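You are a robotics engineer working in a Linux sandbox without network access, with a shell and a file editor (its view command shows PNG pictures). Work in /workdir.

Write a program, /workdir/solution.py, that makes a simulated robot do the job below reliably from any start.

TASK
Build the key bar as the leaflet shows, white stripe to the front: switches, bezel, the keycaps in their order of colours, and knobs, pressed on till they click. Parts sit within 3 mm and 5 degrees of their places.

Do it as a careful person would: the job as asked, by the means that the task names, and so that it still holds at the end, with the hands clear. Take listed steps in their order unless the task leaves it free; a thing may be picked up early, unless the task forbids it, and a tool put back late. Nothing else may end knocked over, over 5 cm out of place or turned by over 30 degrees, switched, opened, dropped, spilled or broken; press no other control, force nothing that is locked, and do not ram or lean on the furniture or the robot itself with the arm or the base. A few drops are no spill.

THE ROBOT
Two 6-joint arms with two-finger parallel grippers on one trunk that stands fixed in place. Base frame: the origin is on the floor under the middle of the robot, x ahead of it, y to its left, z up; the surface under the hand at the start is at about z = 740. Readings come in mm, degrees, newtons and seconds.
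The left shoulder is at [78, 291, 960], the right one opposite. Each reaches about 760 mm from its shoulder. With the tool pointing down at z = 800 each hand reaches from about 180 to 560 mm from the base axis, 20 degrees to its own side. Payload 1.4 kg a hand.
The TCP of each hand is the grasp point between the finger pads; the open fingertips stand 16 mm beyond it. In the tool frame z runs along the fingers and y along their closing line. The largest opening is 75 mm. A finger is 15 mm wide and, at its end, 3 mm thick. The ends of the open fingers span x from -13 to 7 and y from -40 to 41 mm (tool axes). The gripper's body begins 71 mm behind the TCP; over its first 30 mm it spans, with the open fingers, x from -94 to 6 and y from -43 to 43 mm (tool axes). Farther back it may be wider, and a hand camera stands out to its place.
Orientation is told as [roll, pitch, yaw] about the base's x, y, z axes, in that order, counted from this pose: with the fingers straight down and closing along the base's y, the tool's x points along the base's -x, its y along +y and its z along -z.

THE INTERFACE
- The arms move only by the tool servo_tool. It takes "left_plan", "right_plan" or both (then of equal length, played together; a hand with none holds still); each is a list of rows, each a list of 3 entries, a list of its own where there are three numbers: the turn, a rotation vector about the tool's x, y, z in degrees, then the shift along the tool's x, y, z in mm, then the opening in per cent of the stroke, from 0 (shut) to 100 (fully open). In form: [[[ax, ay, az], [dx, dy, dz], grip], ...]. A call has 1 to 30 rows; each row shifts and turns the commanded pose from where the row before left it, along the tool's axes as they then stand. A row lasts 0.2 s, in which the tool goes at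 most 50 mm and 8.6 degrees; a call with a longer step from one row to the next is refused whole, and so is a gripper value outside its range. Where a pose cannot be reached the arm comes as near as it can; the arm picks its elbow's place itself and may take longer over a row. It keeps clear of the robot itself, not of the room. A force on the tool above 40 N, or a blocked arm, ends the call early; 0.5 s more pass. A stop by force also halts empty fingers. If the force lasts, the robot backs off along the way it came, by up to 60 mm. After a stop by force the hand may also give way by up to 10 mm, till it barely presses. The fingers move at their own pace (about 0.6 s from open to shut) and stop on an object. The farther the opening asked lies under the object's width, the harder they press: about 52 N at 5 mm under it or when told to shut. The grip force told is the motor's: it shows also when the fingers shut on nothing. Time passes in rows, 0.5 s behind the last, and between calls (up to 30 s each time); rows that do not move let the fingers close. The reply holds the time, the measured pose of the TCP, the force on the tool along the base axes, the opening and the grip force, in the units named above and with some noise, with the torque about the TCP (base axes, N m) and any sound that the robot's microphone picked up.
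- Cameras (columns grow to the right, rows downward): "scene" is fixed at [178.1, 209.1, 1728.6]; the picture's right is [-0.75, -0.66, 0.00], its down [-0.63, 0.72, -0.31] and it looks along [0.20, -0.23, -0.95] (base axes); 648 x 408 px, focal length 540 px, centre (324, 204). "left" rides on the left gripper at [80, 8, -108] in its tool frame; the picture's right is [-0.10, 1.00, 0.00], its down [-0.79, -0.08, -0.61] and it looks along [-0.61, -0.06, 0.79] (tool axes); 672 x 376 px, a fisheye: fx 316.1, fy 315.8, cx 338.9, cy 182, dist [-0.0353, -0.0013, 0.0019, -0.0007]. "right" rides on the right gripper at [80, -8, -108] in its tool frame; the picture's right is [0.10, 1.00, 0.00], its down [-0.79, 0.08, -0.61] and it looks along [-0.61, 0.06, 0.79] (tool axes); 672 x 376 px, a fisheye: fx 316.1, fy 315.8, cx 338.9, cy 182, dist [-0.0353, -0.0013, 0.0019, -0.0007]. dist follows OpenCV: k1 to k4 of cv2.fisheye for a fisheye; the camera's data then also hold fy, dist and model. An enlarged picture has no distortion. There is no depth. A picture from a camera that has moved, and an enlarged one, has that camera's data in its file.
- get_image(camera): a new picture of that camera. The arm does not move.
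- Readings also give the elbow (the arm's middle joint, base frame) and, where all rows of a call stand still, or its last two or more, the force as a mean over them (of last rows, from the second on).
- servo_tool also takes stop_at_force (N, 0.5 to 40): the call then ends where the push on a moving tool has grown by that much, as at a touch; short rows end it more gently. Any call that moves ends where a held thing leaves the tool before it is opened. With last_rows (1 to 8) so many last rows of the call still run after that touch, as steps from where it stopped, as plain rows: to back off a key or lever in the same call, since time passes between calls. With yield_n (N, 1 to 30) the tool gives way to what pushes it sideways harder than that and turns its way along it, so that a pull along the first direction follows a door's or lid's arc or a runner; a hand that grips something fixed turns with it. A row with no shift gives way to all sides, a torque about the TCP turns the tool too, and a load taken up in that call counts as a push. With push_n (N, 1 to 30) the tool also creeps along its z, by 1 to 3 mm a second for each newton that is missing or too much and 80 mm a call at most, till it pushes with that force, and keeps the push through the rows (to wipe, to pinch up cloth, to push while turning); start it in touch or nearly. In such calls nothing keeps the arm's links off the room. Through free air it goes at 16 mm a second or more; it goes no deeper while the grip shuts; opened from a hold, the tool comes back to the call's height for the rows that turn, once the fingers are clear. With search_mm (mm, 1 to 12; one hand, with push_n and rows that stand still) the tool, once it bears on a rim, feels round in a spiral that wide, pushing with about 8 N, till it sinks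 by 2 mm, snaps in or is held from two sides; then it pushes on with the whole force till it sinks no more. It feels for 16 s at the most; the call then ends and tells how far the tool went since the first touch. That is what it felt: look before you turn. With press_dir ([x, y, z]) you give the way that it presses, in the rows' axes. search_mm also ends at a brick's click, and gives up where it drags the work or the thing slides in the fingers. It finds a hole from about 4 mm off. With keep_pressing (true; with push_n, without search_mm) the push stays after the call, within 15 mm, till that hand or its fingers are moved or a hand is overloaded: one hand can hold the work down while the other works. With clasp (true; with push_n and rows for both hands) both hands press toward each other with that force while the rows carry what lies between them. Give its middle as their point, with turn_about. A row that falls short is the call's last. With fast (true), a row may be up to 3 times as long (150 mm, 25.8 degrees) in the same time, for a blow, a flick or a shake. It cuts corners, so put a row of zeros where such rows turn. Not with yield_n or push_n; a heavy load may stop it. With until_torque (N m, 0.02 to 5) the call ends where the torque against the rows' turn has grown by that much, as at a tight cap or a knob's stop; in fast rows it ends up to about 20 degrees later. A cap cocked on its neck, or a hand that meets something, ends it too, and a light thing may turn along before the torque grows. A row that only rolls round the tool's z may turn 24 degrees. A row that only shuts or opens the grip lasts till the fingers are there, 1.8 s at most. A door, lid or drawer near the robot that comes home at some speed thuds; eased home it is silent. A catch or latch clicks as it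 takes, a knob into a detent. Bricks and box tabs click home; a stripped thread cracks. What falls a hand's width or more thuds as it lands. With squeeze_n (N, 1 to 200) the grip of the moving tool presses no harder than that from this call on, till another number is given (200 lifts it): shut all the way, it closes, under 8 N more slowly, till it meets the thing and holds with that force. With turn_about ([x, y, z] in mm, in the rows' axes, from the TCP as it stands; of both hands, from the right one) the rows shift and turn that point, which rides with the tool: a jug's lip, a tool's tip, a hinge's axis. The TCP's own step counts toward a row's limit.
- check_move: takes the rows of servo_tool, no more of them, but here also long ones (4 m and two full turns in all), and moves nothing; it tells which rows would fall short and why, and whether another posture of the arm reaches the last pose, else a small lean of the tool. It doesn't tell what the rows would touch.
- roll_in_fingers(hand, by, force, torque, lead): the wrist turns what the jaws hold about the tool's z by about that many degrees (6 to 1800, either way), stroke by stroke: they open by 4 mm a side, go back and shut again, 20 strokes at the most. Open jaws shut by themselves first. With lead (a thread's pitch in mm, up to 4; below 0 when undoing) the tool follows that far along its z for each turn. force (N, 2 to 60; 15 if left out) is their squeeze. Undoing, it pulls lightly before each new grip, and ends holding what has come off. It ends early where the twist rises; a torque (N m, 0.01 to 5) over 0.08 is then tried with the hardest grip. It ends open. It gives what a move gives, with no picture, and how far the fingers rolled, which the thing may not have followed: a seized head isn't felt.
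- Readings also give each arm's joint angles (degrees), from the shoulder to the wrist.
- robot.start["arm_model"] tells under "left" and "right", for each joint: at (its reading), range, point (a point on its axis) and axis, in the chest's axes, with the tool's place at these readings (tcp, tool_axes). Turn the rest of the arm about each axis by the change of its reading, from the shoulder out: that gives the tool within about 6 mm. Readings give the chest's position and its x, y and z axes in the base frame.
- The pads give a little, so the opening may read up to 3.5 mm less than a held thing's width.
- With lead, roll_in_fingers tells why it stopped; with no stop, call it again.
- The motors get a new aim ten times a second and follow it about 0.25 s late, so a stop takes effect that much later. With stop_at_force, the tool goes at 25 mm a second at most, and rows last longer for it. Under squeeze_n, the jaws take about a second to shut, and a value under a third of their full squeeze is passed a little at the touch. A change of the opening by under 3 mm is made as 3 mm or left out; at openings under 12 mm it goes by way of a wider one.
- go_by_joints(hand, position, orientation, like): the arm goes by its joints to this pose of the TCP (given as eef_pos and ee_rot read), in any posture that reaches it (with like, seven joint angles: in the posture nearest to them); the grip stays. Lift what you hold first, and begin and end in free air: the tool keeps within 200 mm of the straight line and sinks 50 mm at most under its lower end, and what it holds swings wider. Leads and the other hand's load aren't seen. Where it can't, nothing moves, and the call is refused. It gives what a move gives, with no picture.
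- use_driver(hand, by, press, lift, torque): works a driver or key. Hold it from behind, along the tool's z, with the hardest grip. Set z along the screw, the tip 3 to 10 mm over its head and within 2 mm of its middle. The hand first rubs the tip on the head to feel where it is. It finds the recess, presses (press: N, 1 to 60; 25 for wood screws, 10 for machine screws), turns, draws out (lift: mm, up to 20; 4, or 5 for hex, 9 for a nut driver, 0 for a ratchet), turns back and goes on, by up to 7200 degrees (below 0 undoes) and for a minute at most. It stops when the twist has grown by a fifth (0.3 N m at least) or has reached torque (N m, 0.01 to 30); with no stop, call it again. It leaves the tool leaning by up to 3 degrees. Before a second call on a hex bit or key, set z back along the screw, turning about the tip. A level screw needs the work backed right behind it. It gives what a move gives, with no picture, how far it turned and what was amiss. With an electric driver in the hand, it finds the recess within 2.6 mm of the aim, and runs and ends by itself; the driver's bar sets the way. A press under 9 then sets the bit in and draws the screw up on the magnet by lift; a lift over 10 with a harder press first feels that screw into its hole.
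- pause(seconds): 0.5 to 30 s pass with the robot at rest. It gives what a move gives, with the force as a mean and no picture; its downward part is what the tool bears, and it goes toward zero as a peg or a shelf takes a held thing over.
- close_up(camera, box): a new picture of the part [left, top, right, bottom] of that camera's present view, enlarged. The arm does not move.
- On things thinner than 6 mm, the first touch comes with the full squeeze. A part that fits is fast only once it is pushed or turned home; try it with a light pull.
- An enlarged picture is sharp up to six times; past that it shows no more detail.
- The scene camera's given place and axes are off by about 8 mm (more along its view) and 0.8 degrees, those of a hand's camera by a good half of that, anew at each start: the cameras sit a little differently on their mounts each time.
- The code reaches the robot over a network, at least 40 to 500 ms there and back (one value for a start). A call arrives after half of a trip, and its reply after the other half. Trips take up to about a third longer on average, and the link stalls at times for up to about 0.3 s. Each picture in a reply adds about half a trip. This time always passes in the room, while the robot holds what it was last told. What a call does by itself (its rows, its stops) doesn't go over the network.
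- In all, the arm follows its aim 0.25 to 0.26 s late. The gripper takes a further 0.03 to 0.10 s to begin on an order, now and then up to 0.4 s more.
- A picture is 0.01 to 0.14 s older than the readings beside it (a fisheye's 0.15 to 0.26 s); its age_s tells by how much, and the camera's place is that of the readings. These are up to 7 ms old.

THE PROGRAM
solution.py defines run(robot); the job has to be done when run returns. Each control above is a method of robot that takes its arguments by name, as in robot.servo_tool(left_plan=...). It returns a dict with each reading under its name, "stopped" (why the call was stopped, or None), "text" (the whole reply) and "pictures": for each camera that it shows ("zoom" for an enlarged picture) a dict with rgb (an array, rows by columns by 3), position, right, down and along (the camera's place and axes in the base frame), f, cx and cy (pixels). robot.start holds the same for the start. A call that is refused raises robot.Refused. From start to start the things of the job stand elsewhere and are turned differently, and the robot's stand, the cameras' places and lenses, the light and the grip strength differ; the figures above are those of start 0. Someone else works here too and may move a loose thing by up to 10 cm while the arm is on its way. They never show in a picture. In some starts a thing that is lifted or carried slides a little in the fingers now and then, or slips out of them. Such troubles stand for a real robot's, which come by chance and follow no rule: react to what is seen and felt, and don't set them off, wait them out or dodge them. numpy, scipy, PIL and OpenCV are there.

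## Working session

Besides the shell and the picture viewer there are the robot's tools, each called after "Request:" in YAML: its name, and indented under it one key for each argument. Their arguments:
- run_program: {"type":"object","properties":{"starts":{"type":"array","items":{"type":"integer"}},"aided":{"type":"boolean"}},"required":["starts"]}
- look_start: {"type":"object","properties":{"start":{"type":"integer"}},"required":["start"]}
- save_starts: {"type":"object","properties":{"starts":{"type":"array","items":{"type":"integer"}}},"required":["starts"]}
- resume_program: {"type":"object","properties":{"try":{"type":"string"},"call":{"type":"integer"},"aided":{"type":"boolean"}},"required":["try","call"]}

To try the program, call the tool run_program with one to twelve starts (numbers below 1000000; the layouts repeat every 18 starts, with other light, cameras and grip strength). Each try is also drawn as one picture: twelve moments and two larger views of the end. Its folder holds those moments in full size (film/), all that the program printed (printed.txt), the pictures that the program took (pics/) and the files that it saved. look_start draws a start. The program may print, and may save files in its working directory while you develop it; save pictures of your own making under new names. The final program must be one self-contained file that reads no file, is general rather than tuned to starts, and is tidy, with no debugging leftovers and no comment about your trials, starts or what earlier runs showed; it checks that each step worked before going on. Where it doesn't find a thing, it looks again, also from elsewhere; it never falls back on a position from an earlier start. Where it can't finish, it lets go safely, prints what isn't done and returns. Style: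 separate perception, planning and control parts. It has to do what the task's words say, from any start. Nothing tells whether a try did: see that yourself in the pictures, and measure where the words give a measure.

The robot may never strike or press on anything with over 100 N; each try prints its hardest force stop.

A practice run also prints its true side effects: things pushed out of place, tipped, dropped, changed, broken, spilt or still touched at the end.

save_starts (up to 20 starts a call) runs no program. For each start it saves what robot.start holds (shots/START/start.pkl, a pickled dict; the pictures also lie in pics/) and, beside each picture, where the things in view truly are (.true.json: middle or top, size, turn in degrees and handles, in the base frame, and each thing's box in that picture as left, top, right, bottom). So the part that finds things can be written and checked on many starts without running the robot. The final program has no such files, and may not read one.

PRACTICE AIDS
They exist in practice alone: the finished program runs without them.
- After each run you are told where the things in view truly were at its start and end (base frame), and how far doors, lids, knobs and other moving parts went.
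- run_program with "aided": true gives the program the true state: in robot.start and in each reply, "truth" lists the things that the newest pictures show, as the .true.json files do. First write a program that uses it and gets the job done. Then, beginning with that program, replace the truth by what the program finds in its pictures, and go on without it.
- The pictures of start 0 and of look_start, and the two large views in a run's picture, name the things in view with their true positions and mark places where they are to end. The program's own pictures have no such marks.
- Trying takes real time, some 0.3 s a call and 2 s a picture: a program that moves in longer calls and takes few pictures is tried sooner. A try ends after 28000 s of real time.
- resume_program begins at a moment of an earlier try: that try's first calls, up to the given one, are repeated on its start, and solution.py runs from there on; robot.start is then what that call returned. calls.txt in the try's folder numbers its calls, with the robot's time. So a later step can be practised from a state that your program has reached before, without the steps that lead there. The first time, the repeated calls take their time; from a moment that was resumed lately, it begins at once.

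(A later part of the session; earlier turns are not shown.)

```bash
cd /workdir && cat src/i_job.py
```

```text
# ======================================================================================
# Control: looking over the table
# ======================================================================================

class Crew:
    """Both hands; one works while the other keeps out of the way."""

    # Stations: distance from the arm's base, swing inward, height, tilt outward, roll.
    PARK = (240, -30, 970, 0, 0)
    ROUNDS = ([(260, 15, 1000, 0, 0), (300, 38, 1000, 0, 30), (400, 32, 920, 10, -30),
               (380, 26, 1000, 10, 0), (460, 14, 1000, 20, 0), (300, 2, 1000, 0, 30)],
              [(380, 50, 1000, 10, 30), (460, 22, 1000, 20, 30), (520, 2, 930, 28, 0),
               (380, -4, 1000, 10, 30), (220, -10, 1000, 0, 30)])

    def __init__(self, link):
        self.hands = [Hand(link, side) for side in ("left", "right")]
        self.afield, self.calibrated, self.surveys = set(self.hands), False, 0
        self.random = np.random.default_rng(0)

    def park(self, but=None):
        for hand in self.hands:
            if hand in self.afield and hand is not but:
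                hand.travel(hand.arm.station(*self.PARK))
                self.afield.remove(hand)

    def take(self, hand):
        self.park(but=hand)
        self.afield.add(hand)
        return hand

    def align_cameras(self):
        """Dark things behind the fingers hide their outline, so a camera may have to look from several stations."""
        for hand in self.hands:
            for station, enough in zip([None] + self.ROUNDS[0], (0.72, 0.72, 0.7, 0.65, 0.6, 0.55, 0.5)):
                if not hand.aligned:
                    if station:
                        self.take(hand).opening = hand.STROKE
                        hand.travel(hand.arm.station(*station))
                    hand.align_camera(enough)
            if not hand.aligned:
                raise Setback(f"the {hand.side} camera does not see its fingers")

    def worth_a_look(self, hand, patch, wanted, views):
        """Whether the patch could be a wanted thing that has not been sighted often enough."""
        kind = patch.kinds[0]
        sighted = [sighting for view in views if view.hand is hand or self.calibrated for sighting in view.sightings
                   if sighting.thing.kind in patch.kinds and sighting.fit.support > 0.7
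                   and norm(sighting.thing.middle[:2] - patch.pose[:2, 3]) < 20]
        if kind is CASE:
            return len(sighted) < (3 if self.calibrated else 5) or sum(abs(found.stripe) for found in sighted) < 1.8
        return len(sighted) < (2 if self.calibrated or kind is SWITCH else 3) and bool(set(patch.kinds) & set(wanted))

    def observe(self, hand, fitted, views, thorough):
        """Takes a whole view, and recognises its patches in enlarged ones."""
        view = View(hand, hand.read_joints, hand.look(), gripper_shape(hand.width))
        shot("view", view.picture, (), (), True, tool=hand.pose, width=hand.width)  #DEV
        wanted, zooms = [CASE] + [seat.kind for seat in SEATS if seat not in fitted], []
        for patch in TopView(view.picture, hand.blockers).candidates(BEZEL not in wanted, thorough):
            if not self.worth_a_look(hand, patch, wanted, views):
                continue
            outline, long = carry(patch.pose, rectangle(*patch.size + 20, 0)), patch.kinds[0].long
            zoom = next((zoom for zoom in zooms if zoom.contains(zoom.project(outline)).all()), None)
            if zoom is None:
                zoom = hand.look(patch.pose[:3, 3], patch.size[0] + 60 if long else 130)
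                zooms += [] if long else [zoom]
            found = recognise(zoom, patch, bar_shape(fitted), hand.blockers, self.calibrated)
            if found:
                thing, fit = found
                stripe = stripe_evidence(zoom, fit.pose, hand.blockers) if thing.kind is CASE else 0.0
                view.sightings.append(Sighting(thing, fit, inverse(hand.pose) @ fit.pose, stripe, view.picture))
        return view

    def read_stripe(self, bar, evidence):
        """Looks at the case from the side till it is clear where its stripe is, and turns its pose to agree."""
        for hand, station in side_views(self.hands, bar.pose)[self.surveys:50:12]:
            if abs(evidence) < 0.7:
                self.take(hand).opening = 0
                hand.travel(station)
                picture = hand.look(bar.middle, 260)
                fit = find_again(picture, bar, hand.blockers, 14)
                shot("side", picture, [(bar.shape, fit.pose)], hand.blockers)  #DEV
                evidence += convincing(fit, CASE) * stripe_evidence(picture, fit.pose, hand.blockers)
        if abs(evidence) < 0.7:
            raise Setback("the case's stripe was not seen")
        bar.pose = bar.pose @ turn(z=180 * (evidence < 0))

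    def survey(self, fitted):
        """Looks from station after station till the case and all loose parts are found.
        Each later survey looks from somewhat elsewhere."""
        self.align_cameras()
        self.surveys += 1
        views, wanted = [], [seat.kind for seat in SEATS if seat not in fitted]
        for stations in self.ROUNDS:
            for hand in sorted(self.hands, key=lambda hand: hand not in self.afield):
                self.take(hand).opening = 0
                for station in stations:
                    elsewhere = self.random.uniform(-1, 0.5, 5) * (30, 8, 20, 0, 15) * (self.surveys > 1)
                    hand.travel(hand.arm.station(*station + elsewhere))
                    views.append(self.observe(hand, fitted, views, stations is self.ROUNDS[-1]))
            if not self.calibrated:
                Calibration(self.hands, views).apply()
                self.calibrated = True
            scene = Scene(views, fitted)
            log_scene(scene); save_scene(scene, self.hands)  #DEV
            found = [thing.kind for thing in scene.loose]
            if scene.bar and all(found.count(kind) >= wanted.count(kind) for kind in wanted):
                break
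        if scene.bar is None:
            raise Setback("the case was not found")
        if scene.stripe < 0.7:
            self.read_stripe(scene.bar, scene.stripe)
        return scene


# ======================================================================================
# Control: handling one thing
# ======================================================================================

def locate(hand, scene, thing, point, radius, others=()):
    """Measures a thing that should lie within that radius of where it was last seen, and gives the picture.
    If it is not found, the arm comes to rest and looks again, a little wider."""
    near = [other for other in scene.things if other is not thing and norm(other.middle - point) < 160]
    for _ in range(2):
        picture = hand.look(point, 230 if thing.kind.long else 56 + 2 * radius)
        blockers = hand.blockers + list(others) + [(other.shape, other.pose) for other in near]
        fit = find_again(picture, thing, blockers, radius)
        log("   located", thing.kind.name, outer_step(thing.pose, fit.pose), round(fit.support, 2), round(fit.length))  #DEV
        shot("locate", picture, [(thing.shape, fit.pose)], blockers, fit.support < 0.7, guess=thing.pose, kind=thing.kind.name)  #DEV
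        if convincing(fit, thing.kind):
            thing.pose = believed(thing, fit.pose, picture.eye, point)
            return picture
        hand.link.call("pause", seconds=0.5)
        radius += 6
    raise Setback(f"the {thing.kind.name} is not where it was")


class Handling:
    """One thing in one hand, from taking it to letting it go; `held` is its pose in the tool's frame."""

    SQUEEZE = 46
    PUSHES = (8, 14, 20, 26, 31, 35)
    LANDINGS = 12

    def __init__(self, scene, thing, grip):
        self.scene, self.thing, self.grip = scene, thing, grip
        self.hand, self.kind = grip.hand, thing.kind
        self.held = self.expected = None
        self.farther, self.last_gap, self.snaps = 0.0, np.inf, grip.hand.link.snaps

    @property
    def snapped(self):
        return self.hand.link.snaps > self.snaps

    @property
    def holding(self):
        return self.held is not None and self.hand.width > 1.5 and not self.snapped

    @property
    def pose(self):
        return self.hand.pose @ self.held

    @property
    def ray(self):
        """The line of sight to the held thing, in the tool's frame."""
        return unit(self.held[:3, 3] - self.hand.mount[:3, 3])

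    @property
    def overhang(self):
        """How far the fingertips reach below the held thing."""
        lowest = carry(self.hand.pose, gripper_points(self.hand.width))[:, 2].min()
        return max(carry(self.pose, self.thing.shape.corners)[:, 2].min() - lowest, 0.0)

    def locate(self, radius):
        """Measures the loose thing round the place of the grip."""
        thing = self.thing
        return locate(self.hand, self.scene, thing, thing.middle + thing.frame[:3, 0] * self.grip.hold.x, radius)

    def reach(self):
        """Brings the open fingers round the thing, guided by sight."""
        hand, thing, grip = self.hand, self.thing, self.grip
        hand.opening, planned = grip.opening, thing.frame @ grip.pose
        hand.travel(shift(z=max(32, 0.9 * grip.tilt)) @ planned)
        eye = self.locate(14).eye
        if abs(outer_step(planned, thing.frame @ grip.pose)[5]) > 15 or hand.arm.room(thing.frame @ grip.pose) < -8:
            thing.pose = thing.resting_pose(eye)
            raise Replan(f"the {self.kind.name} cannot be taken as planned")
        for slack in np.linspace(1, 2, 8):
            hand.lower(shift(z=-0.6 * grip.hold.leeway) @ thing.frame @ grip.pose, False)
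            self.locate(3)
            miss = outer_step(thing.frame @ grip.pose, hand.pose)
            log("   pick miss", miss)  #DEV
            if grip.tolerates(miss, unit(hand.pose[:2, 1]), slack):
                return
        raise Setback(f"the fingers did not come round the {self.kind.name}")

    def lift(self):
        """Shuts the fingers, which squares the thing up between them, and lifts it."""
        hand, thing = self.hand, self.thing
        hand.set_opening(0, squeeze_n=self.SQUEEZE)
        if abs(hand.width + 1.1 - self.grip.hold.width) > 2.3:
            raise Replan(f"the fingers shut at {hand.width:.1f} mm, not on the {self.kind.name}")
        x, _, z, _, lean, _ = own_step(hand.pose, thing.frame @ self.grip.pose)
        thing.shape = thing.shape if self.kind is CASE else self.kind.shape
        self.expected = make_pose((x, 0, z), (0, lean, 0)) @ inverse(thing.frame @ self.grip.pose) @ thing.pose
        if not thing.upright:
            self.expected = squared(thing.shape, self.expected)
        self.held, hand.cargo = self.expected, carry(self.expected, thing.shape.corners)
        hand.load = 3.3 if self.kind is CASE else 0.0
        hand.hoist(32)
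        self.check_hold()

    def check_hold(self, others=()):
        """Measures how the thing sits in the fingers, and gives the picture."""
        hand = self.hand
        if hand.width < self.grip.hold.width - 4:
            raise Setback(f"the {self.kind.name} has slipped from the fingers")
        picture = hand.look(carry(hand.pose, (0, 0, 16)), 240 if self.kind.long else 70)
        fit, slid = find_in_hand(picture, self.thing.shape, hand.pose, self.expected, hand.blockers + list(others))
        log("   held", own_step(self.expected, inverse(hand.pose) @ fit.pose), round(fit.support, 2), round(fit.length), "SLID" * slid)  #DEV
        shot("held", picture, [(self.thing.shape, fit.pose)], hand.blockers, fit.support < 0.6 or slid, tool=hand.pose, held=self.expected, kind=self.kind.name)  #DEV
        if fit.support < 0.3:
            raise Setback(f"the {self.kind.name} does not sit in the fingers as it should")
        self.held = inverse(hand.pose) @ fit.pose
        if slid:
            self.expected, self.farther = self.held, 0.0
        self.held = shift(*self.ray * self.farther) @ self.held
        return picture

    def let_go(self):
        hand = self.hand
        self.held, hand.cargo, hand.load = None, hand.cargo[:0], 0.0
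        hand.set_opening(hand.opening or hand.width + 10)
        hand.rise(36)

    def land(self, goal):
        try:
            self.hand.lower(goal @ inverse(self.held), True, self.held[:3, 3])
        except Bump:
            self.hand.play([self.hand.joints])

    def set_down(self, goal):
        """Sets the thing down on the table and checks that it lies there."""
        hand, thing = self.hand, self.thing
        hand.travel(shift(z=30) @ goal @ inverse(self.held))
        self.check_hold()
        goal = shift(z=self.overhang) @ goal
        for allowed in (4, 4, 5, 6, 8, 10):
            self.land(goal)
            self.check_hold()
            miss = outer_step(goal, self.pose)
            log("   set down", miss, hand.push)  #DEV
            if norm(miss[:2]) < allowed and miss[2] < 0.6 * allowed + 1.6:
                break
        else:
            self.scene.avoid(carry(goal, thing.shape.corners))
            raise Setback(f"the {self.kind.name} did not come down on the table")
        if hand.push < 3:
            hand.press([3 + hand.load], self.held[:3, 3])
        log("   touch down", outer_step(goal, self.pose), hand.push)  #DEV
        thing.pose, thing.support = self.pose, TABLE
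        if tilt_of(goal) < 30:
            thing.pose = shift(*thing.middle[:2], TABLE) @ turn(z=heading(thing.frame)) @ lying(thing.shape)
        self.let_go()
        eye = self.locate(14).eye
        thing.pose = thing.resting_pose(eye)

    def sight(self, place):
        """Measures the held part and the bar in one picture, and gives the miss."""
        bar = self.scene.bar
        picture = self.check_hold([(bar.shape, bar.pose)])
        fit = follow_bar(picture, bar.shape, bar.pose, self.hand.blockers + [(self.thing.shape, self.pose)])
        if fit.support > 0.5:
            bar.pose = fit.pose
        log("   bar", round(fit.support, 2), round(fit.length), "SIGHT", outer_step(place, inverse(bar.pose) @ self.pose), "F", self.hand.push)  #DEV
        shot("sight", picture, [(self.thing.shape, self.pose), (bar.shape, fit.pose)], self.hand.blockers)  #DEV
        return miss_of(self.kind, place, inverse(bar.pose) @ self.pose)

    def feel_distance(self, place, height):
        """A picture hardly tells how far away a small part is; a part that rests at its perch does.
        A height well above the perch is taken for it only if it comes twice running."""
        gap = height - self.kind.perch
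        again, self.last_gap = abs(gap - self.last_gap) < 0.8, gap
        if not self.kind.long and -1 < gap < (5 if again else 2.5):
            step = np.clip(self.farther - 0.7 * gap / (self.hand.pose[:3, :3] @ self.ray)[2], -3, 6) - self.farther
            self.held, self.farther = shift(*self.ray * step) @ self.held, self.farther + step
            log("   farther", round(self.farther, 2))  #DEV
        return miss_of(self.kind, place, inverse(self.scene.bar.pose) @ self.pose)

    def is_in(self, miss, doubt):
        return miss.aside < 2.2 and miss.across < self.kind.snug + doubt and miss.height < self.kind.entry

    def try_at(self, place, aim, doubt):
        """Lands the part that far beside its place and presses it if it is in; tells whether it may be let go.
        One that rests on the lead-in is first helped down by a light push."""
        hand, kind = self.hand, self.kind
        self.land(self.scene.bar.pose @ shift(*aim, kind.entry - 2) @ place)
        if not self.snapped:
            miss = self.sight(place)
            if miss.aside < 1.8 and miss.height < kind.perch - 0.2 and not self.is_in(miss, doubt):
                hand.press(self.PUSHES[:1], self.held[:3, 3])
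                miss = miss if self.snapped else self.sight(place)
        if not self.snapped:
            miss = self.feel_distance(place, miss.height)
            if not self.is_in(miss, doubt):
                return False
            hand.press(self.PUSHES[:1] if kind is BEZEL else self.PUSHES, self.held[:3, 3], miss.height - kind.proud)
        if self.snapped:
            return True
        miss = self.sight(place)
        return miss.height < kind.proud + 1.2 if kind is BEZEL else self.is_in(miss, 0.0)

    def fit_on(self, place):
        """Lands the part on its place in the bar's frame till it is in, and lets it go."""
        hand, bar, seeker = self.hand, self.scene.bar, Seeker()
        hand.travel(bar.pose @ shift(0, -58 * self.kind.long, 42) @ place @ inverse(self.held))
        locate(hand, self.scene, bar, carry(bar.pose, place[:3, 3]), 10, [(self.thing.shape, self.pose)])
        self.sight(place)
        for landing in range(self.LANDINGS):
            if self.overhang > self.kind.entry - 0.6:
                raise Replan(f"the {self.kind.name} has slid too far up between the fingers")
            if self.try_at(place, seeker.aim, 0.08 * landing):
                return self.let_go()
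            seeker.missed_at(outer_step(place, inverse(bar.pose) @ self.pose)[:2])
            log("   aim", seeker.aim)  #DEV
        raise Setback(f"the {self.kind.name} did not go on")


# ======================================================================================
# Control: the job
# ======================================================================================

class Job:
    """Fills the seats in the leaflet's order; after a setback it looks over the table again.

    `tried` holds, for each seat that a part was brought to, how many snaps had been heard till then.
    """

    SETBACKS_PER_STEP = 8

    def __init__(self, robot):
        self.link = Link(robot)
        self.crew = Crew(self.link)
        self.scene = self.planner = self.handling = None
        self.fitted, self.tried, self.failed_grips, self.in_doubt = [], {}, [], True

    @property
    def remaining(self):
        return [seat for seat in SEATS if seat not in self.fitted]

    def take(self, thing, grip):
        self.crew.take(grip.hand)
        log("TAKE", thing.kind.name, P(thing.pose), grip.hand.side, "x", grip.hold.x, "tilt", grip.tilt, "joints", grip.hand.arm.joints_for(thing.frame @ grip.pose))  #DEV
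        self.handling = Handling(self.scene, thing, grip)
        self.failed_grips.append(thing.frame @ grip.pose)
        self.handling.reach()
        self.handling.lift()
        self.failed_grips.pop()
        return self.handling

    def make_room(self, thing):
        """Sets aside a neighbour that keeps the fingers from the thing."""
        other = self.planner.hindrance(thing)
        if other:
            move = self.planner.move_aside(other, self.scene.bar.pose)
            self.take(other, move.grip).set_down(move.goal)
            raise Replan(f"the {other.kind.name} had to make way for the {thing.kind.name}")

    def fetch(self, thing, place):
        """Takes the thing in a grip that can put it in the place, if need be after setting it down elsewhere."""
        for enough in (Planner.REGRIP, 20, 20, 20, 20, np.inf):
            self.make_room(thing)
            move = self.planner.move_for(thing, place, enough)
            log("PLAN", round(move.cost, 1), "last" if move.last else "stage", P(move.goal))  #DEV
            handling = self.take(thing, move.grip)
            if move.last:
                return handling, move.goal
            handling.set_down(move.goal)
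        raise Setback(f"the {thing.kind.name} could not be taken in the right way")

    def arrange_case(self):
        """Lays the case with its stripe to the front where the hands can work on it."""
        bar, spot = self.scene.bar, self.planner.work_spot(self.remaining)
        if spot is None:
            return
        for thing, blocked in self.planner.in_the_way(spot[None]).items():
            if blocked[0]:
                move = self.planner.move_aside(thing, spot)
                self.take(thing, move.grip).set_down(move.goal)
        handling, goal = self.fetch(bar, spot)
        handling.set_down(goal)
        if not faces_front(bar.pose) or norm(bar.pose[:2, 3] - spot[:2, 3]) > 12:
            raise Setback("the case does not lie as it should")

    def inspect(self, hand, seat):
        """How high over the seat its part lies; None if it is not there."""
        bar = self.scene.bar
        middle = carry(bar.pose @ seat.pose, seat.kind.shape.middle)
        picture = hand.look(middle, 240 if seat.kind.long else 80)
        rest = bar_shape([other for other in self.fitted if other is not seat])
        return height_on_seat(picture, seat, rest, bar.pose, hand.blockers)

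    def is_home(self, seat, height):
        """The bezel has to lie flat; any other part has to be there and to have snapped."""
        return height is not None and (height < 3.5 if seat.kind is BEZEL else self.link.snaps > self.tried[seat])

    def hover_over(self, seat):
        """Brings a hand with shut fingers over the seat; gives it, and its pose on top of the part."""
        bar = self.scene.bar
        place = seat.pose @ shift(68 * (seat.kind is BEZEL))
        hand, stance = self.planner.stance_over(bar.pose @ place, seat.kind.shape.corners[:, 2].max())
        self.crew.take(hand).opening = 0
        hand.travel(shift(z=36) @ bar.pose @ place @ stance)
        locate(hand, self.scene, bar, carry(bar.pose, place[:3, 3]), 10)
        return hand, bar.pose @ place @ stance

    def push_home(self, seat):
        """Presses on a part that lies on the seat with shut fingers; tells whether it is home.
        One that will not go home counts as loose again."""
        hand, tool = self.hover_over(seat)
        height = self.inspect(hand, seat)
        if height is not None and not self.is_home(seat, height):
            with suppress(Bump):
                hand.lower(shift(z=height) @ tool, True)
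            if self.link.snaps == self.tried[seat]:
                hand.press(Handling.PUSHES)
            hand.rise(36)
            height = self.inspect(hand, seat)
        if height is not None:
            self.scene.note_seat(seat, None if self.is_home(seat, height) else height)
        return self.is_home(seat, height)

    def install(self, seat):
        """Puts a part on the seat; tells whether it is home."""
        bar = self.scene.bar
        thing = self.planner.handiest(seat.kind, bar.pose @ seat.pose)
        handling, goal = self.fetch(thing, bar.pose @ seat.pose)
        self.tried[seat] = self.link.snaps
        handling.fit_on(inverse(bar.pose) @ goal)
        self.scene.loose.remove(thing)
        return self.is_home(seat, self.inspect(handling.hand, seat))

    def fill(self, seat):
        log("SEAT", SEATS.index(seat), seat.kind.name, self.link.readings["time_s"])  #DEV
        if not (seat in self.tried and self.push_home(seat) or self.install(seat) or self.push_home(seat)):
            raise Setback(f"the {seat.kind.name} is not on its seat")
        self.fitted.append(seat)
        self.failed_grips.clear()
        self.scene.bar.shape = bar_shape(self.fitted)

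    def check_bar(self):
        """Looks at the finished bar once more; a part that is not on its seat is to be fitted again."""
        for seat in SEATS[len(SOCKETS) + 1:]:
            if self.inspect(self.hover_over(seat)[0], seat) is None:
                self.fitted.remove(seat)
                raise Setback(f"the {seat.kind.name} is not on its seat")
        if not faces_front(self.scene.bar.pose):
            raise Setback("the bar has turned")

    def free_hands(self):
        """Sets down what is held, on a free spot or else right below, and lifts the hand clear."""
        handling, self.handling = self.handling, None
        if handling is None:
            return
        hand, thing = handling.hand, handling.thing
        for _ in range(3):
            with suppress(Setback):
                if handling.holding:
                    hand.rise(30)
                    thing.pose = handling.pose
                    grip = replace(handling.grip, pose=inverse(thing.frame) @ shift(z=handling.overhang + 1) @ hand.pose)
                    handling.set_down(self.planner.move_aside(thing, self.scene.bar.pose, [grip]).goal)
        with suppress(Bump):
            if handling.holding:
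                hand.rise(TABLE - 3 - carry(hand.pose, hand.cargo)[:, 2].min(), 5, stop_at_force=8)
        handling.let_go()

    def look_over_table(self):
        """If the case is not found as it was last known, the part last tried may be on it after all."""
        try:
            return self.crew.survey(self.fitted)
        except Setback:
            if len(self.tried) == len(self.fitted):
                raise
            return self.crew.survey(list(self.tried))

    def work(self):
        if self.in_doubt:
            self.scene = self.look_over_table()
            self.planner = Planner(self.crew.hands, self.scene, self.failed_grips)
        self.arrange_case()
        for seat in self.remaining:
            self.fill(seat)
        self.check_bar()

    def carry_out(self):
        """Works till the bar is built or one step has failed too often; tells whether it is built."""
        setbacks = [0] * (len(SEATS) + 1)
        while max(setbacks) < self.SETBACKS_PER_STEP:
            try:
                self.work()
                return True
            except Exception as trouble:
                print(f"Setback: {trouble}.")
                log("SETBACK", trouble); log_trouble(trouble)  #DEV
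                setbacks[len(self.fitted)] += 1
                self.in_doubt = not isinstance(trouble, Replan) or setbacks[len(self.fitted)] % 3 == 0
            with suppress(Exception):
                self.free_hands()
        return False


def run(robot):
    job = Job(robot)
    built = job.carry_out()
    with suppress(Setback):
        job.crew.park()
    if built:
        print("The key bar is built.")
    else:
        print("Not done:", ", ".join(seat.kind.name for seat in job.remaining) or "the last check of the bar")
```

```bash
cd /workdir && cat src/g_planner.py
```

```text
# ======================================================================================
# Planning: where to work, and how to take each part there
# ======================================================================================

BODY_FRONT = 192.0
TILTS = (0, 10, 20, 30, 40, 48, 51, 54, 57, -10, -20, -30)
PAD = np.array([point for point in lattice(np.arange(-30, 8), [0], np.arange(-10, 17))
                if point[0] >= -4 - (16 - point[2]) * 0.89])


def grip_pose(hold, angle, tilt):
    """The tool in a level frame: the fingertips end at the hold's lower height, and what touches is centred on it."""
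    tilted = POINTING_DOWN @ turn(y=-tilt)
    pad = carry(tilted, PAD)
    rise = hold.heights[0] - pad[:, 2].min()
    middle = pad[pad[:, 2] + rise < hold.heights[1], 0].mean()
    return shift(hold.x) @ turn(z=angle) @ shift(-middle - hold.leeway, 0, rise) @ tilted


def level_poses(xs, ys, yaws):
    """Poses on the table for all these places and turns."""
    places = lattice(xs, ys, [TABLE])
    poses = np.tile([turn(z=yaw) for yaw in yaws], (len(places), 1, 1))
    poses[:, :3, 3] = np.repeat(places, len(yaws), 0)
    return poses


def lying(shape, tip=(0, 0, 0)):
    """The shape tipped by that turn, with its middle over the origin and its lowest corner at the origin's height."""
    pose = turn(*tip) @ shift(*-shape.middle)
    return shift(z=-carry(pose, shape.corners)[:, 2].min()) @ pose


def spine_of(kind):
    """Points along the middle of a part, and how far it reaches from them."""
    return (lattice(np.linspace(-85, 85, 11), [0], [0]), 26.0) if kind.long else (np.zeros((1, 3)), 12.0)


@dataclass(eq=False)
class Grip:
    """One way to take a thing; `pose` is the tool's in the thing's level frame."""
    hand: object
    hold: Hold
    tilt: float
    pose: np.ndarray
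    cost: float = 0.0

    @property
    def opening(self):
        return self.hold.width + self.hold.play

    @property
    def final(self):
        return self.hold.final and abs(self.tilt) <= 20

    def tolerates(self, miss, closing, slack):
        """Whether fingers that miss their place by so much, and close along that line, will grip well enough."""
        leeway = self.hold.leeway
        across = abs(miss[:2] @ (-closing[1], closing[0]))
        aside = np.hypot(miss[:2] @ closing, max(across - leeway, 0))
        highest = min(1.5 * slack, max(1.5, 0.45 * np.ptp(self.hold.heights) - leeway))
        return aside < (2.3 if self.final else 3.5) * slack and -slack - 1.3 * leeway < miss[2] < highest


@dataclass
class Move:
    """Take the thing with this grip and bring it to the goal; `last` tells whether that is its place."""
    cost: float
    grip: Grip
    goal: np.ndarray
    last: bool


class Planner:
    """Costs have no unit: setting a thing down to take it anew costs REGRIP, and what cannot be done is infinite."""

    REGRIP, MOVE_CASE = 3.0, 8.0
    SPOTS = (np.arange(270, 640, 22), np.arange(-420, 440, 22))
    ALIKE = (25, 25, 2, 7, 4, 12)

    def __init__(self, hands, scene, failed_grips):
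        """The failed grips are poses of the tool that others are to be preferred to."""
        self.hands, self.scene, self.failed_grips = hands, scene, failed_grips

    def obstacles(self, *without):
        """Maps of heights with ever more room round each obstacle, and the price of not clearing each."""
        heights = self.scene.heights(without)
        return [(cv2.dilate(heights, cv2.getStructuringElement(cv2.MORPH_ELLIPSE, (cells, cells))), price)
                for cells, price in ((1, np.inf), (5, 6.0), (11, 1.5))]

    @staticmethod
    def reach_costs(hand, tools, stretch=0.0):
        """A pose may be that much out of easy reach, at a high price. Camera and wrist stay ahead of the body."""
        rear = np.minimum(*((tools @ part)[..., 0, 3] for part in (hand.mount, shift(*hand.arm.wrist_centre))))
        room = np.minimum(hand.arm.room(tools), rear - BODY_FRONT)
        lifted = np.minimum(room, hand.arm.room(shift(z=30) @ tools))
        costs = 0.07 * np.maximum(25 - lifted, 0) + 0.3 * np.maximum(12 - room, 0)
        return costs + np.select([room < 2 - stretch, room < 2], [np.inf, 15 - room], 0)

    def stance_costs(self, grip, tools, obstacles, stretch=0.0):
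        costs = self.reach_costs(grip.hand, tools, stretch)
        able = np.isfinite(costs)
        points = carry_each(tools[able], gripper_points(grip.opening))
        cells = cells_of(points)
        for heights, price in obstacles:
            costs[able] += np.where((points[..., 2] > heights[cells] + 0.3).all(1), 0, price)
        return costs

    def all_grips(self, holds, tilts):
        """Steep tilts cost most, since they bring the camera close to the table."""
        return [Grip(hand, hold, tilt, grip_pose(hold, angle, tilt),
                     hold.cost + abs(tilt) / 25 + max(tilt - 48, 0) / 2)
                for hold in holds for angle in hold.turns for tilt in tilts for hand in self.hands]

    def grips_for(self, thing, *without):
        """The ways in which the thing can be taken where it lies, the best first."""
        obstacles, frame = self.obstacles(thing, *without), thing.frame
        grips = self.all_grips(thing.holds, TILTS)
        for grip in grips:
            tool = frame @ grip.pose
            failures = sum((np.abs(outer_step(tool, failed)) < self.ALIKE).all() for failed in self.failed_grips)
            grip.cost += self.stance_costs(grip, tool[None], obstacles, 8)[0] + 2 * failures ** 2
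        return sorted((grip for grip in grips if np.isfinite(grip.cost)), key=lambda grip: grip.cost)

    def hindrance(self, thing):
        """If the fingers cannot get at the thing, a neighbour that has to make way."""
        if self.grips_for(thing):
            return None
        others = sorted(set(self.scene.things) - {thing},
                        key=lambda other: np.linalg.norm(other.corners - thing.middle, axis=1).min() - 50 * other.kind.long)
        return next((other for other in sorted(others[:5], key=lambda other: other.kind.long)
                     if self.grips_for(thing, other) and self.grips_for(other)), None)

    def best_goal(self, kind, grip, place, obstacles):
        """The cost of the best way to hold a part in its place with the fingers across the bar, and its pose then."""
        turns = np.array([turn(z=angle) for angle in ([0] if kind is CASE else range(0, 360, kind.period))])
        askew = 1 - np.abs((turns @ grip.pose)[:, 1, 1])
        costs = self.stance_costs(grip, place @ turns @ grip.pose, obstacles) + np.where(askew < 0.2, 5 * askew, np.inf)
        return costs.min() + (grip.tilt / 11) ** 2, place @ turns[costs.argmin()]

    def passable(self, thing, move):
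        """Whether the arm can swing the thing to the goal within its joints' limits and past the leaflet."""
        arm, held = move.grip.hand.arm, inverse(thing.frame @ move.grip.pose) @ thing.pose
        cargo = carry(held, thing.shape.corners)
        tools = np.array(arm.route(thing.pose @ inverse(held), move.goal @ inverse(held), cargo))
        joints, points = arm.joints_for(tools), carry_each(tools, cargo)
        return (((joints > arm.limits[:, 0] - 2) & (joints < arm.limits[:, 1] + 2)).all()
                and (self.scene.fixtures[cells_of(points)] < np.maximum(points[..., 2] - 10, TRAVEL_HEIGHT - 20)).all())

    def direct_moves(self, thing, grips, place):
        obstacles, moves = self.obstacles(thing, self.scene.bar), []
        for grip in grips:
            if grip.final:
                cost, goal = self.best_goal(thing.kind, grip, place, obstacles)
                moves.append(Move(grip.cost + cost, grip, goal, True))
        return moves

    def free_spots(self, thing, place):
        """Level poses at which the thing has room on the mat, also with the case in the place it is to take."""
        spots = level_poses(*self.SPOTS, range(0, 360, 15))
        spine, radius = spine_of(thing.kind)
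        room = self.scene.room_on_mat([thing], -5)
        if thing.kind is not CASE:
            room = np.minimum(room, distances_to(footprint(carry(place, CASE.shape.corners))) - 10)
        spare = room[cells_of(carry_each(spots, spine))].min(1) - radius
        return spots[spare > 14], 0.04 * np.maximum(36 - spare[spare > 14], 0)

    def onward_costs(self, thing, poses, place, obstacles):
        """What it would cost to take the thing upright from each pose to its place."""
        costs, at_place = np.full(len(poses), np.inf), self.obstacles(thing, self.scene.bar)
        holds = [Hold(hold.x, QUARTERS if len(hold.turns) > 4 else hold.turns, hold.width, hold.heights)
                 for hold in thing.kind.holds if hold.final]
        for grip in self.all_grips(holds, (0, 15)):
            placing = self.best_goal(thing.kind, grip, place, at_place)[0]
            if np.isfinite(placing):
                costs = np.minimum(costs, grip.cost + placing + self.stance_costs(grip, poses @ grip.pose, obstacles))
        return costs

    @staticmethod
    def tips_for(thing, grip):
        """How the thing may be tipped when it is let go: a little, or onto its side if it lies on its head."""
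        if thing.upright:
            return [grip.pose[:3, 1] * angle for angle in ((0, 15) if grip.tilt > 35 else (0,))]
        angles = (0, 12, 24) if tilt_of(thing.pose) < 120 else thing.kind.tipped[0] + np.array([0, 15])
        return [(0, angle, 0) for angle in angles]

    def righting_costs(self, thing, spots, obstacles):
        """What it would cost to raise a tipped thing that lies as it does now, but at each of these spots."""
        costs = np.full(len(spots), 8 * self.REGRIP)
        for grip in self.all_grips(thing.holds, TILTS):
            points = carry(inverse(thing.pose) @ thing.frame @ grip.pose, gripper_points(grip.opening))
            tips = [norm(tip) % 90 for tip in self.tips_for(thing, grip)
                    if carry(lying(thing.shape, tip), points)[:, 2].min() > 0.5]
            if tips:
                costs = np.minimum(costs, grip.cost + min(tips) / 12
                                   + self.stance_costs(grip, spots @ grip.pose, obstacles))
        return costs

    def staging_moves(self, thing, grips, place, case):
        """Moves that set the thing down where it is better to take; a tipped one is raised if that can be done."""
        shape = thing.shape if thing.kind is CASE else thing.kind.shape
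        obstacles, (spots, staging) = self.obstacles(thing), self.free_spots(thing, case)
        staging += self.REGRIP + np.linalg.norm(spots[:, :2, 3] - thing.middle[:2], axis=1) / 300
        onward = np.minimum(self.onward_costs(thing, spots @ lying(shape), place, obstacles),
                            6 * self.REGRIP + np.linalg.norm(spots[:, :2, 3] - place[:2, 3], axis=1) / 30)
        unraised = None if thing.upright else 14 * self.REGRIP + self.righting_costs(thing, spots, obstacles)
        moves = []
        for grip in grips[:12 if thing.upright else None]:
            tool = inverse(thing.pose) @ thing.frame @ grip.pose
            ways = [(lying(shape, tip), onward + norm(tip) / 12) for tip in self.tips_for(thing, grip)]
            for pose, later in ways + ([] if thing.upright else [(inverse(thing.frame) @ thing.pose, unraised)]):
                goals = spots @ pose
                costs = grip.cost + staging + later + self.stance_costs(grip, goals @ tool, obstacles)
                moves += [Move(costs[index], grip, goals[index], False) for index in np.argsort(costs)[:8]]
        return moves

    def cheapest(self, thing, moves):
        ranked = sorted((move for move in moves if np.isfinite(move.cost)), key=lambda move: move.cost)
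        return next((move for move in ranked if self.passable(thing, move)), None)

    def move_for(self, thing, place, enough):
        """The next move that brings the thing to its place; a direct one is taken if it costs less than enough."""
        grips = self.grips_for(thing)
        moves = self.direct_moves(thing, grips, place)
        move = self.cheapest(thing, moves)
        if move is None or move.cost > enough:
            move = self.cheapest(thing, moves + self.staging_moves(thing, grips, place, self.scene.bar.pose))
        if move is None:
            raise Setback(f"no way was found to move the {thing.kind.name}")
        return move

    def move_aside(self, thing, case, grips=None):
        """A move that sets the thing down clear of that pose of the case."""
        seats = [seat.pose for seat in SEATS if seat.kind is thing.kind] or [shift()]
        move = self.cheapest(thing, self.staging_moves(thing, grips or self.grips_for(thing), case @ seats[0], case))
        if move is None:
            raise Setback(f"no place was found for the {thing.kind.name}")
        return move

    def handiest(self, kind, place):
        """The loose thing of this kind that is easiest to bring to the place; one on top of the bar goes first."""
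        things = [thing for thing in self.scene.loose if thing.kind is kind]
        things = [thing for thing in things if thing.support > HOLDER + 2] or things
        if not things:
            raise Setback(f"the next {kind.name} was not found")
        return min(things, key=lambda thing: min(
            (move.cost for move in self.direct_moves(thing, self.grips_for(thing), place)), default=np.inf))

    def stance_over(self, place, height):
        """A hand and its pose for the fingertips to stand that high over a place on the bar."""
        grips = self.all_grips([Hold(0, (0, 180), 0, (height, height + 1))], (0, 15))
        grip = min(grips, key=lambda grip: grip.cost + self.reach_costs(grip.hand, place @ grip.pose))
        return grip.hand, grip.pose

    def in_the_way(self, cases):
        """For each loose thing, which of these poses of the case it is in the way of."""
        spine, radius = spine_of(CASE)
        cells = cells_of(carry_each(cases, spine))
        return {thing: distances_to(footprint(thing.corners))[cells].min(1) < radius + 24 for thing in self.scene.loose}

    def fitting_costs(self, cases, seat):
        """What it would cost to fit the seat's part with the case in each of these poses."""
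        takes = [grip for thing in self.scene.loose if thing.kind is seat.kind
                 for grip in self.grips_for(thing) if grip.final and grip.tilt == 0]
        hold = seat.kind.holds[0]
        costs = [self.reach_costs(grip.hand, cases @ seat.pose @ grip.pose)
                 + min([take.cost for take in takes if take.hand is grip.hand] + [self.REGRIP])
                 for grip in self.all_grips([Hold(0, (0, 180), hold.width, hold.heights)], [0])]
        return np.min(costs, 0)

    def work_spot(self, seats):
        """Where the case should lie for these seats to be filled; None if it is best left where it is."""
        bar = self.scene.bar
        cases = level_poses(*(np.arange(line[0], line[-1], 10) for line in self.SPOTS), [STRIPE_TO_FRONT]) @ shift(z=CASE_HEIGHT)
        spine, radius = spine_of(CASE)
        spare = self.scene.room_on_mat(self.scene.things, 7)[cells_of(carry_each(cases, spine))].min(1) - radius
        moving = self.MOVE_CASE * (1 if len(seats) == len(SEATS) and not faces_front(bar.pose) else 3)
        costs = moving + np.where(spare < 16, np.inf, 0.1 * np.maximum(36 - spare, 0))
        for thing, blocked in self.in_the_way(cases).items():
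            costs += np.where(blocked, self.REGRIP if thing.support == TABLE and not thing.kind.long else np.inf, 0)
        grips = self.all_grips(CASE.holds[:1], [0])
        costs += np.min([self.reach_costs(grip.hand, cases @ grip.pose) for grip in grips], 0)
        cases = np.concatenate([cases, bar.pose[None]])
        costs = np.r_[costs, 0 if faces_front(bar.pose) else np.inf] + sum(self.fitting_costs(cases, seat) for seat in seats)
        log("work spot", P(cases[costs.argmin()]), costs.min().round(1), "stay", costs[-1].round(1))  #DEV
        if not np.isfinite(costs.min()):
            raise Setback("no place was found to work at")
        return cases[costs.argmin()] if costs.min() < costs[-1] else None


class Seeker:
    """Where to aim a part at its seat. Sight is a little off, and each landing that misses tells where not."""

    SPOTS = lattice(np.arange(-3, 3.1, 0.25), np.arange(-3, 3.1, 0.25))
    DOUBT, CAPTURE, SCATTER = (0.9, 0.6), 0.8, 0.5

    def __init__(self):
        self.odds = np.exp(-0.5 * np.sum((self.SPOTS / self.DOUBT) ** 2, axis=1))

    def missed_at(self, offset):
        self.odds *= 1 - 0.8 * np.exp(-(np.linalg.norm(self.SPOTS - offset, axis=1) / self.CAPTURE) ** 4)

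    @property
    def aim(self):
        apart = np.linalg.norm(self.SPOTS[:, None] - self.SPOTS, axis=2)
        return self.SPOTS[np.argmax(np.exp(-0.5 * (apart / self.SCATTER) ** 2) @ self.odds)]


def faces_front(case):
    return abs(wrapped(heading(case) - STRIPE_TO_FRONT)) < 4 and tilt_of(case) < 5


def side_views(hands, case):
    """Hands with poses from which their cameras see a long side of the case, the best first."""
    stations = lattice(np.arange(220, 500, 60), np.arange(-20, 70, 14), (900, 980), (0, 20), (-90, -45, 0, 45, 90))
    gripper, spine, ranked = gripper_shape(0), carry(case, spine_of(CASE)[0]), []
    for hand in hands:
        tools = np.array([hand.arm.station(*station) for station in stations])
        for tool in tools[hand.arm.room(tools) > 10]:
            camera = tool @ hand.mount
            eye, aim = carry(inverse(case), camera[:3, 3]), unit(carry(inverse(camera), case[:3, 3]))
            slant = (abs(eye[1]) - BAR_WIDTH / 2) / norm(eye)
            shown = unhidden(camera[:3, 3], spine, [(gripper, tool)]).mean()
            ranked.append((min(slant, 0.6) + shown - norm(eye) / 2000 - max(0.8 - aim[2], 0) * 4, hand, tool))
    return [(hand, tool) for _, hand, tool in sorted(ranked, key=lambda entry: -entry[0])]
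```

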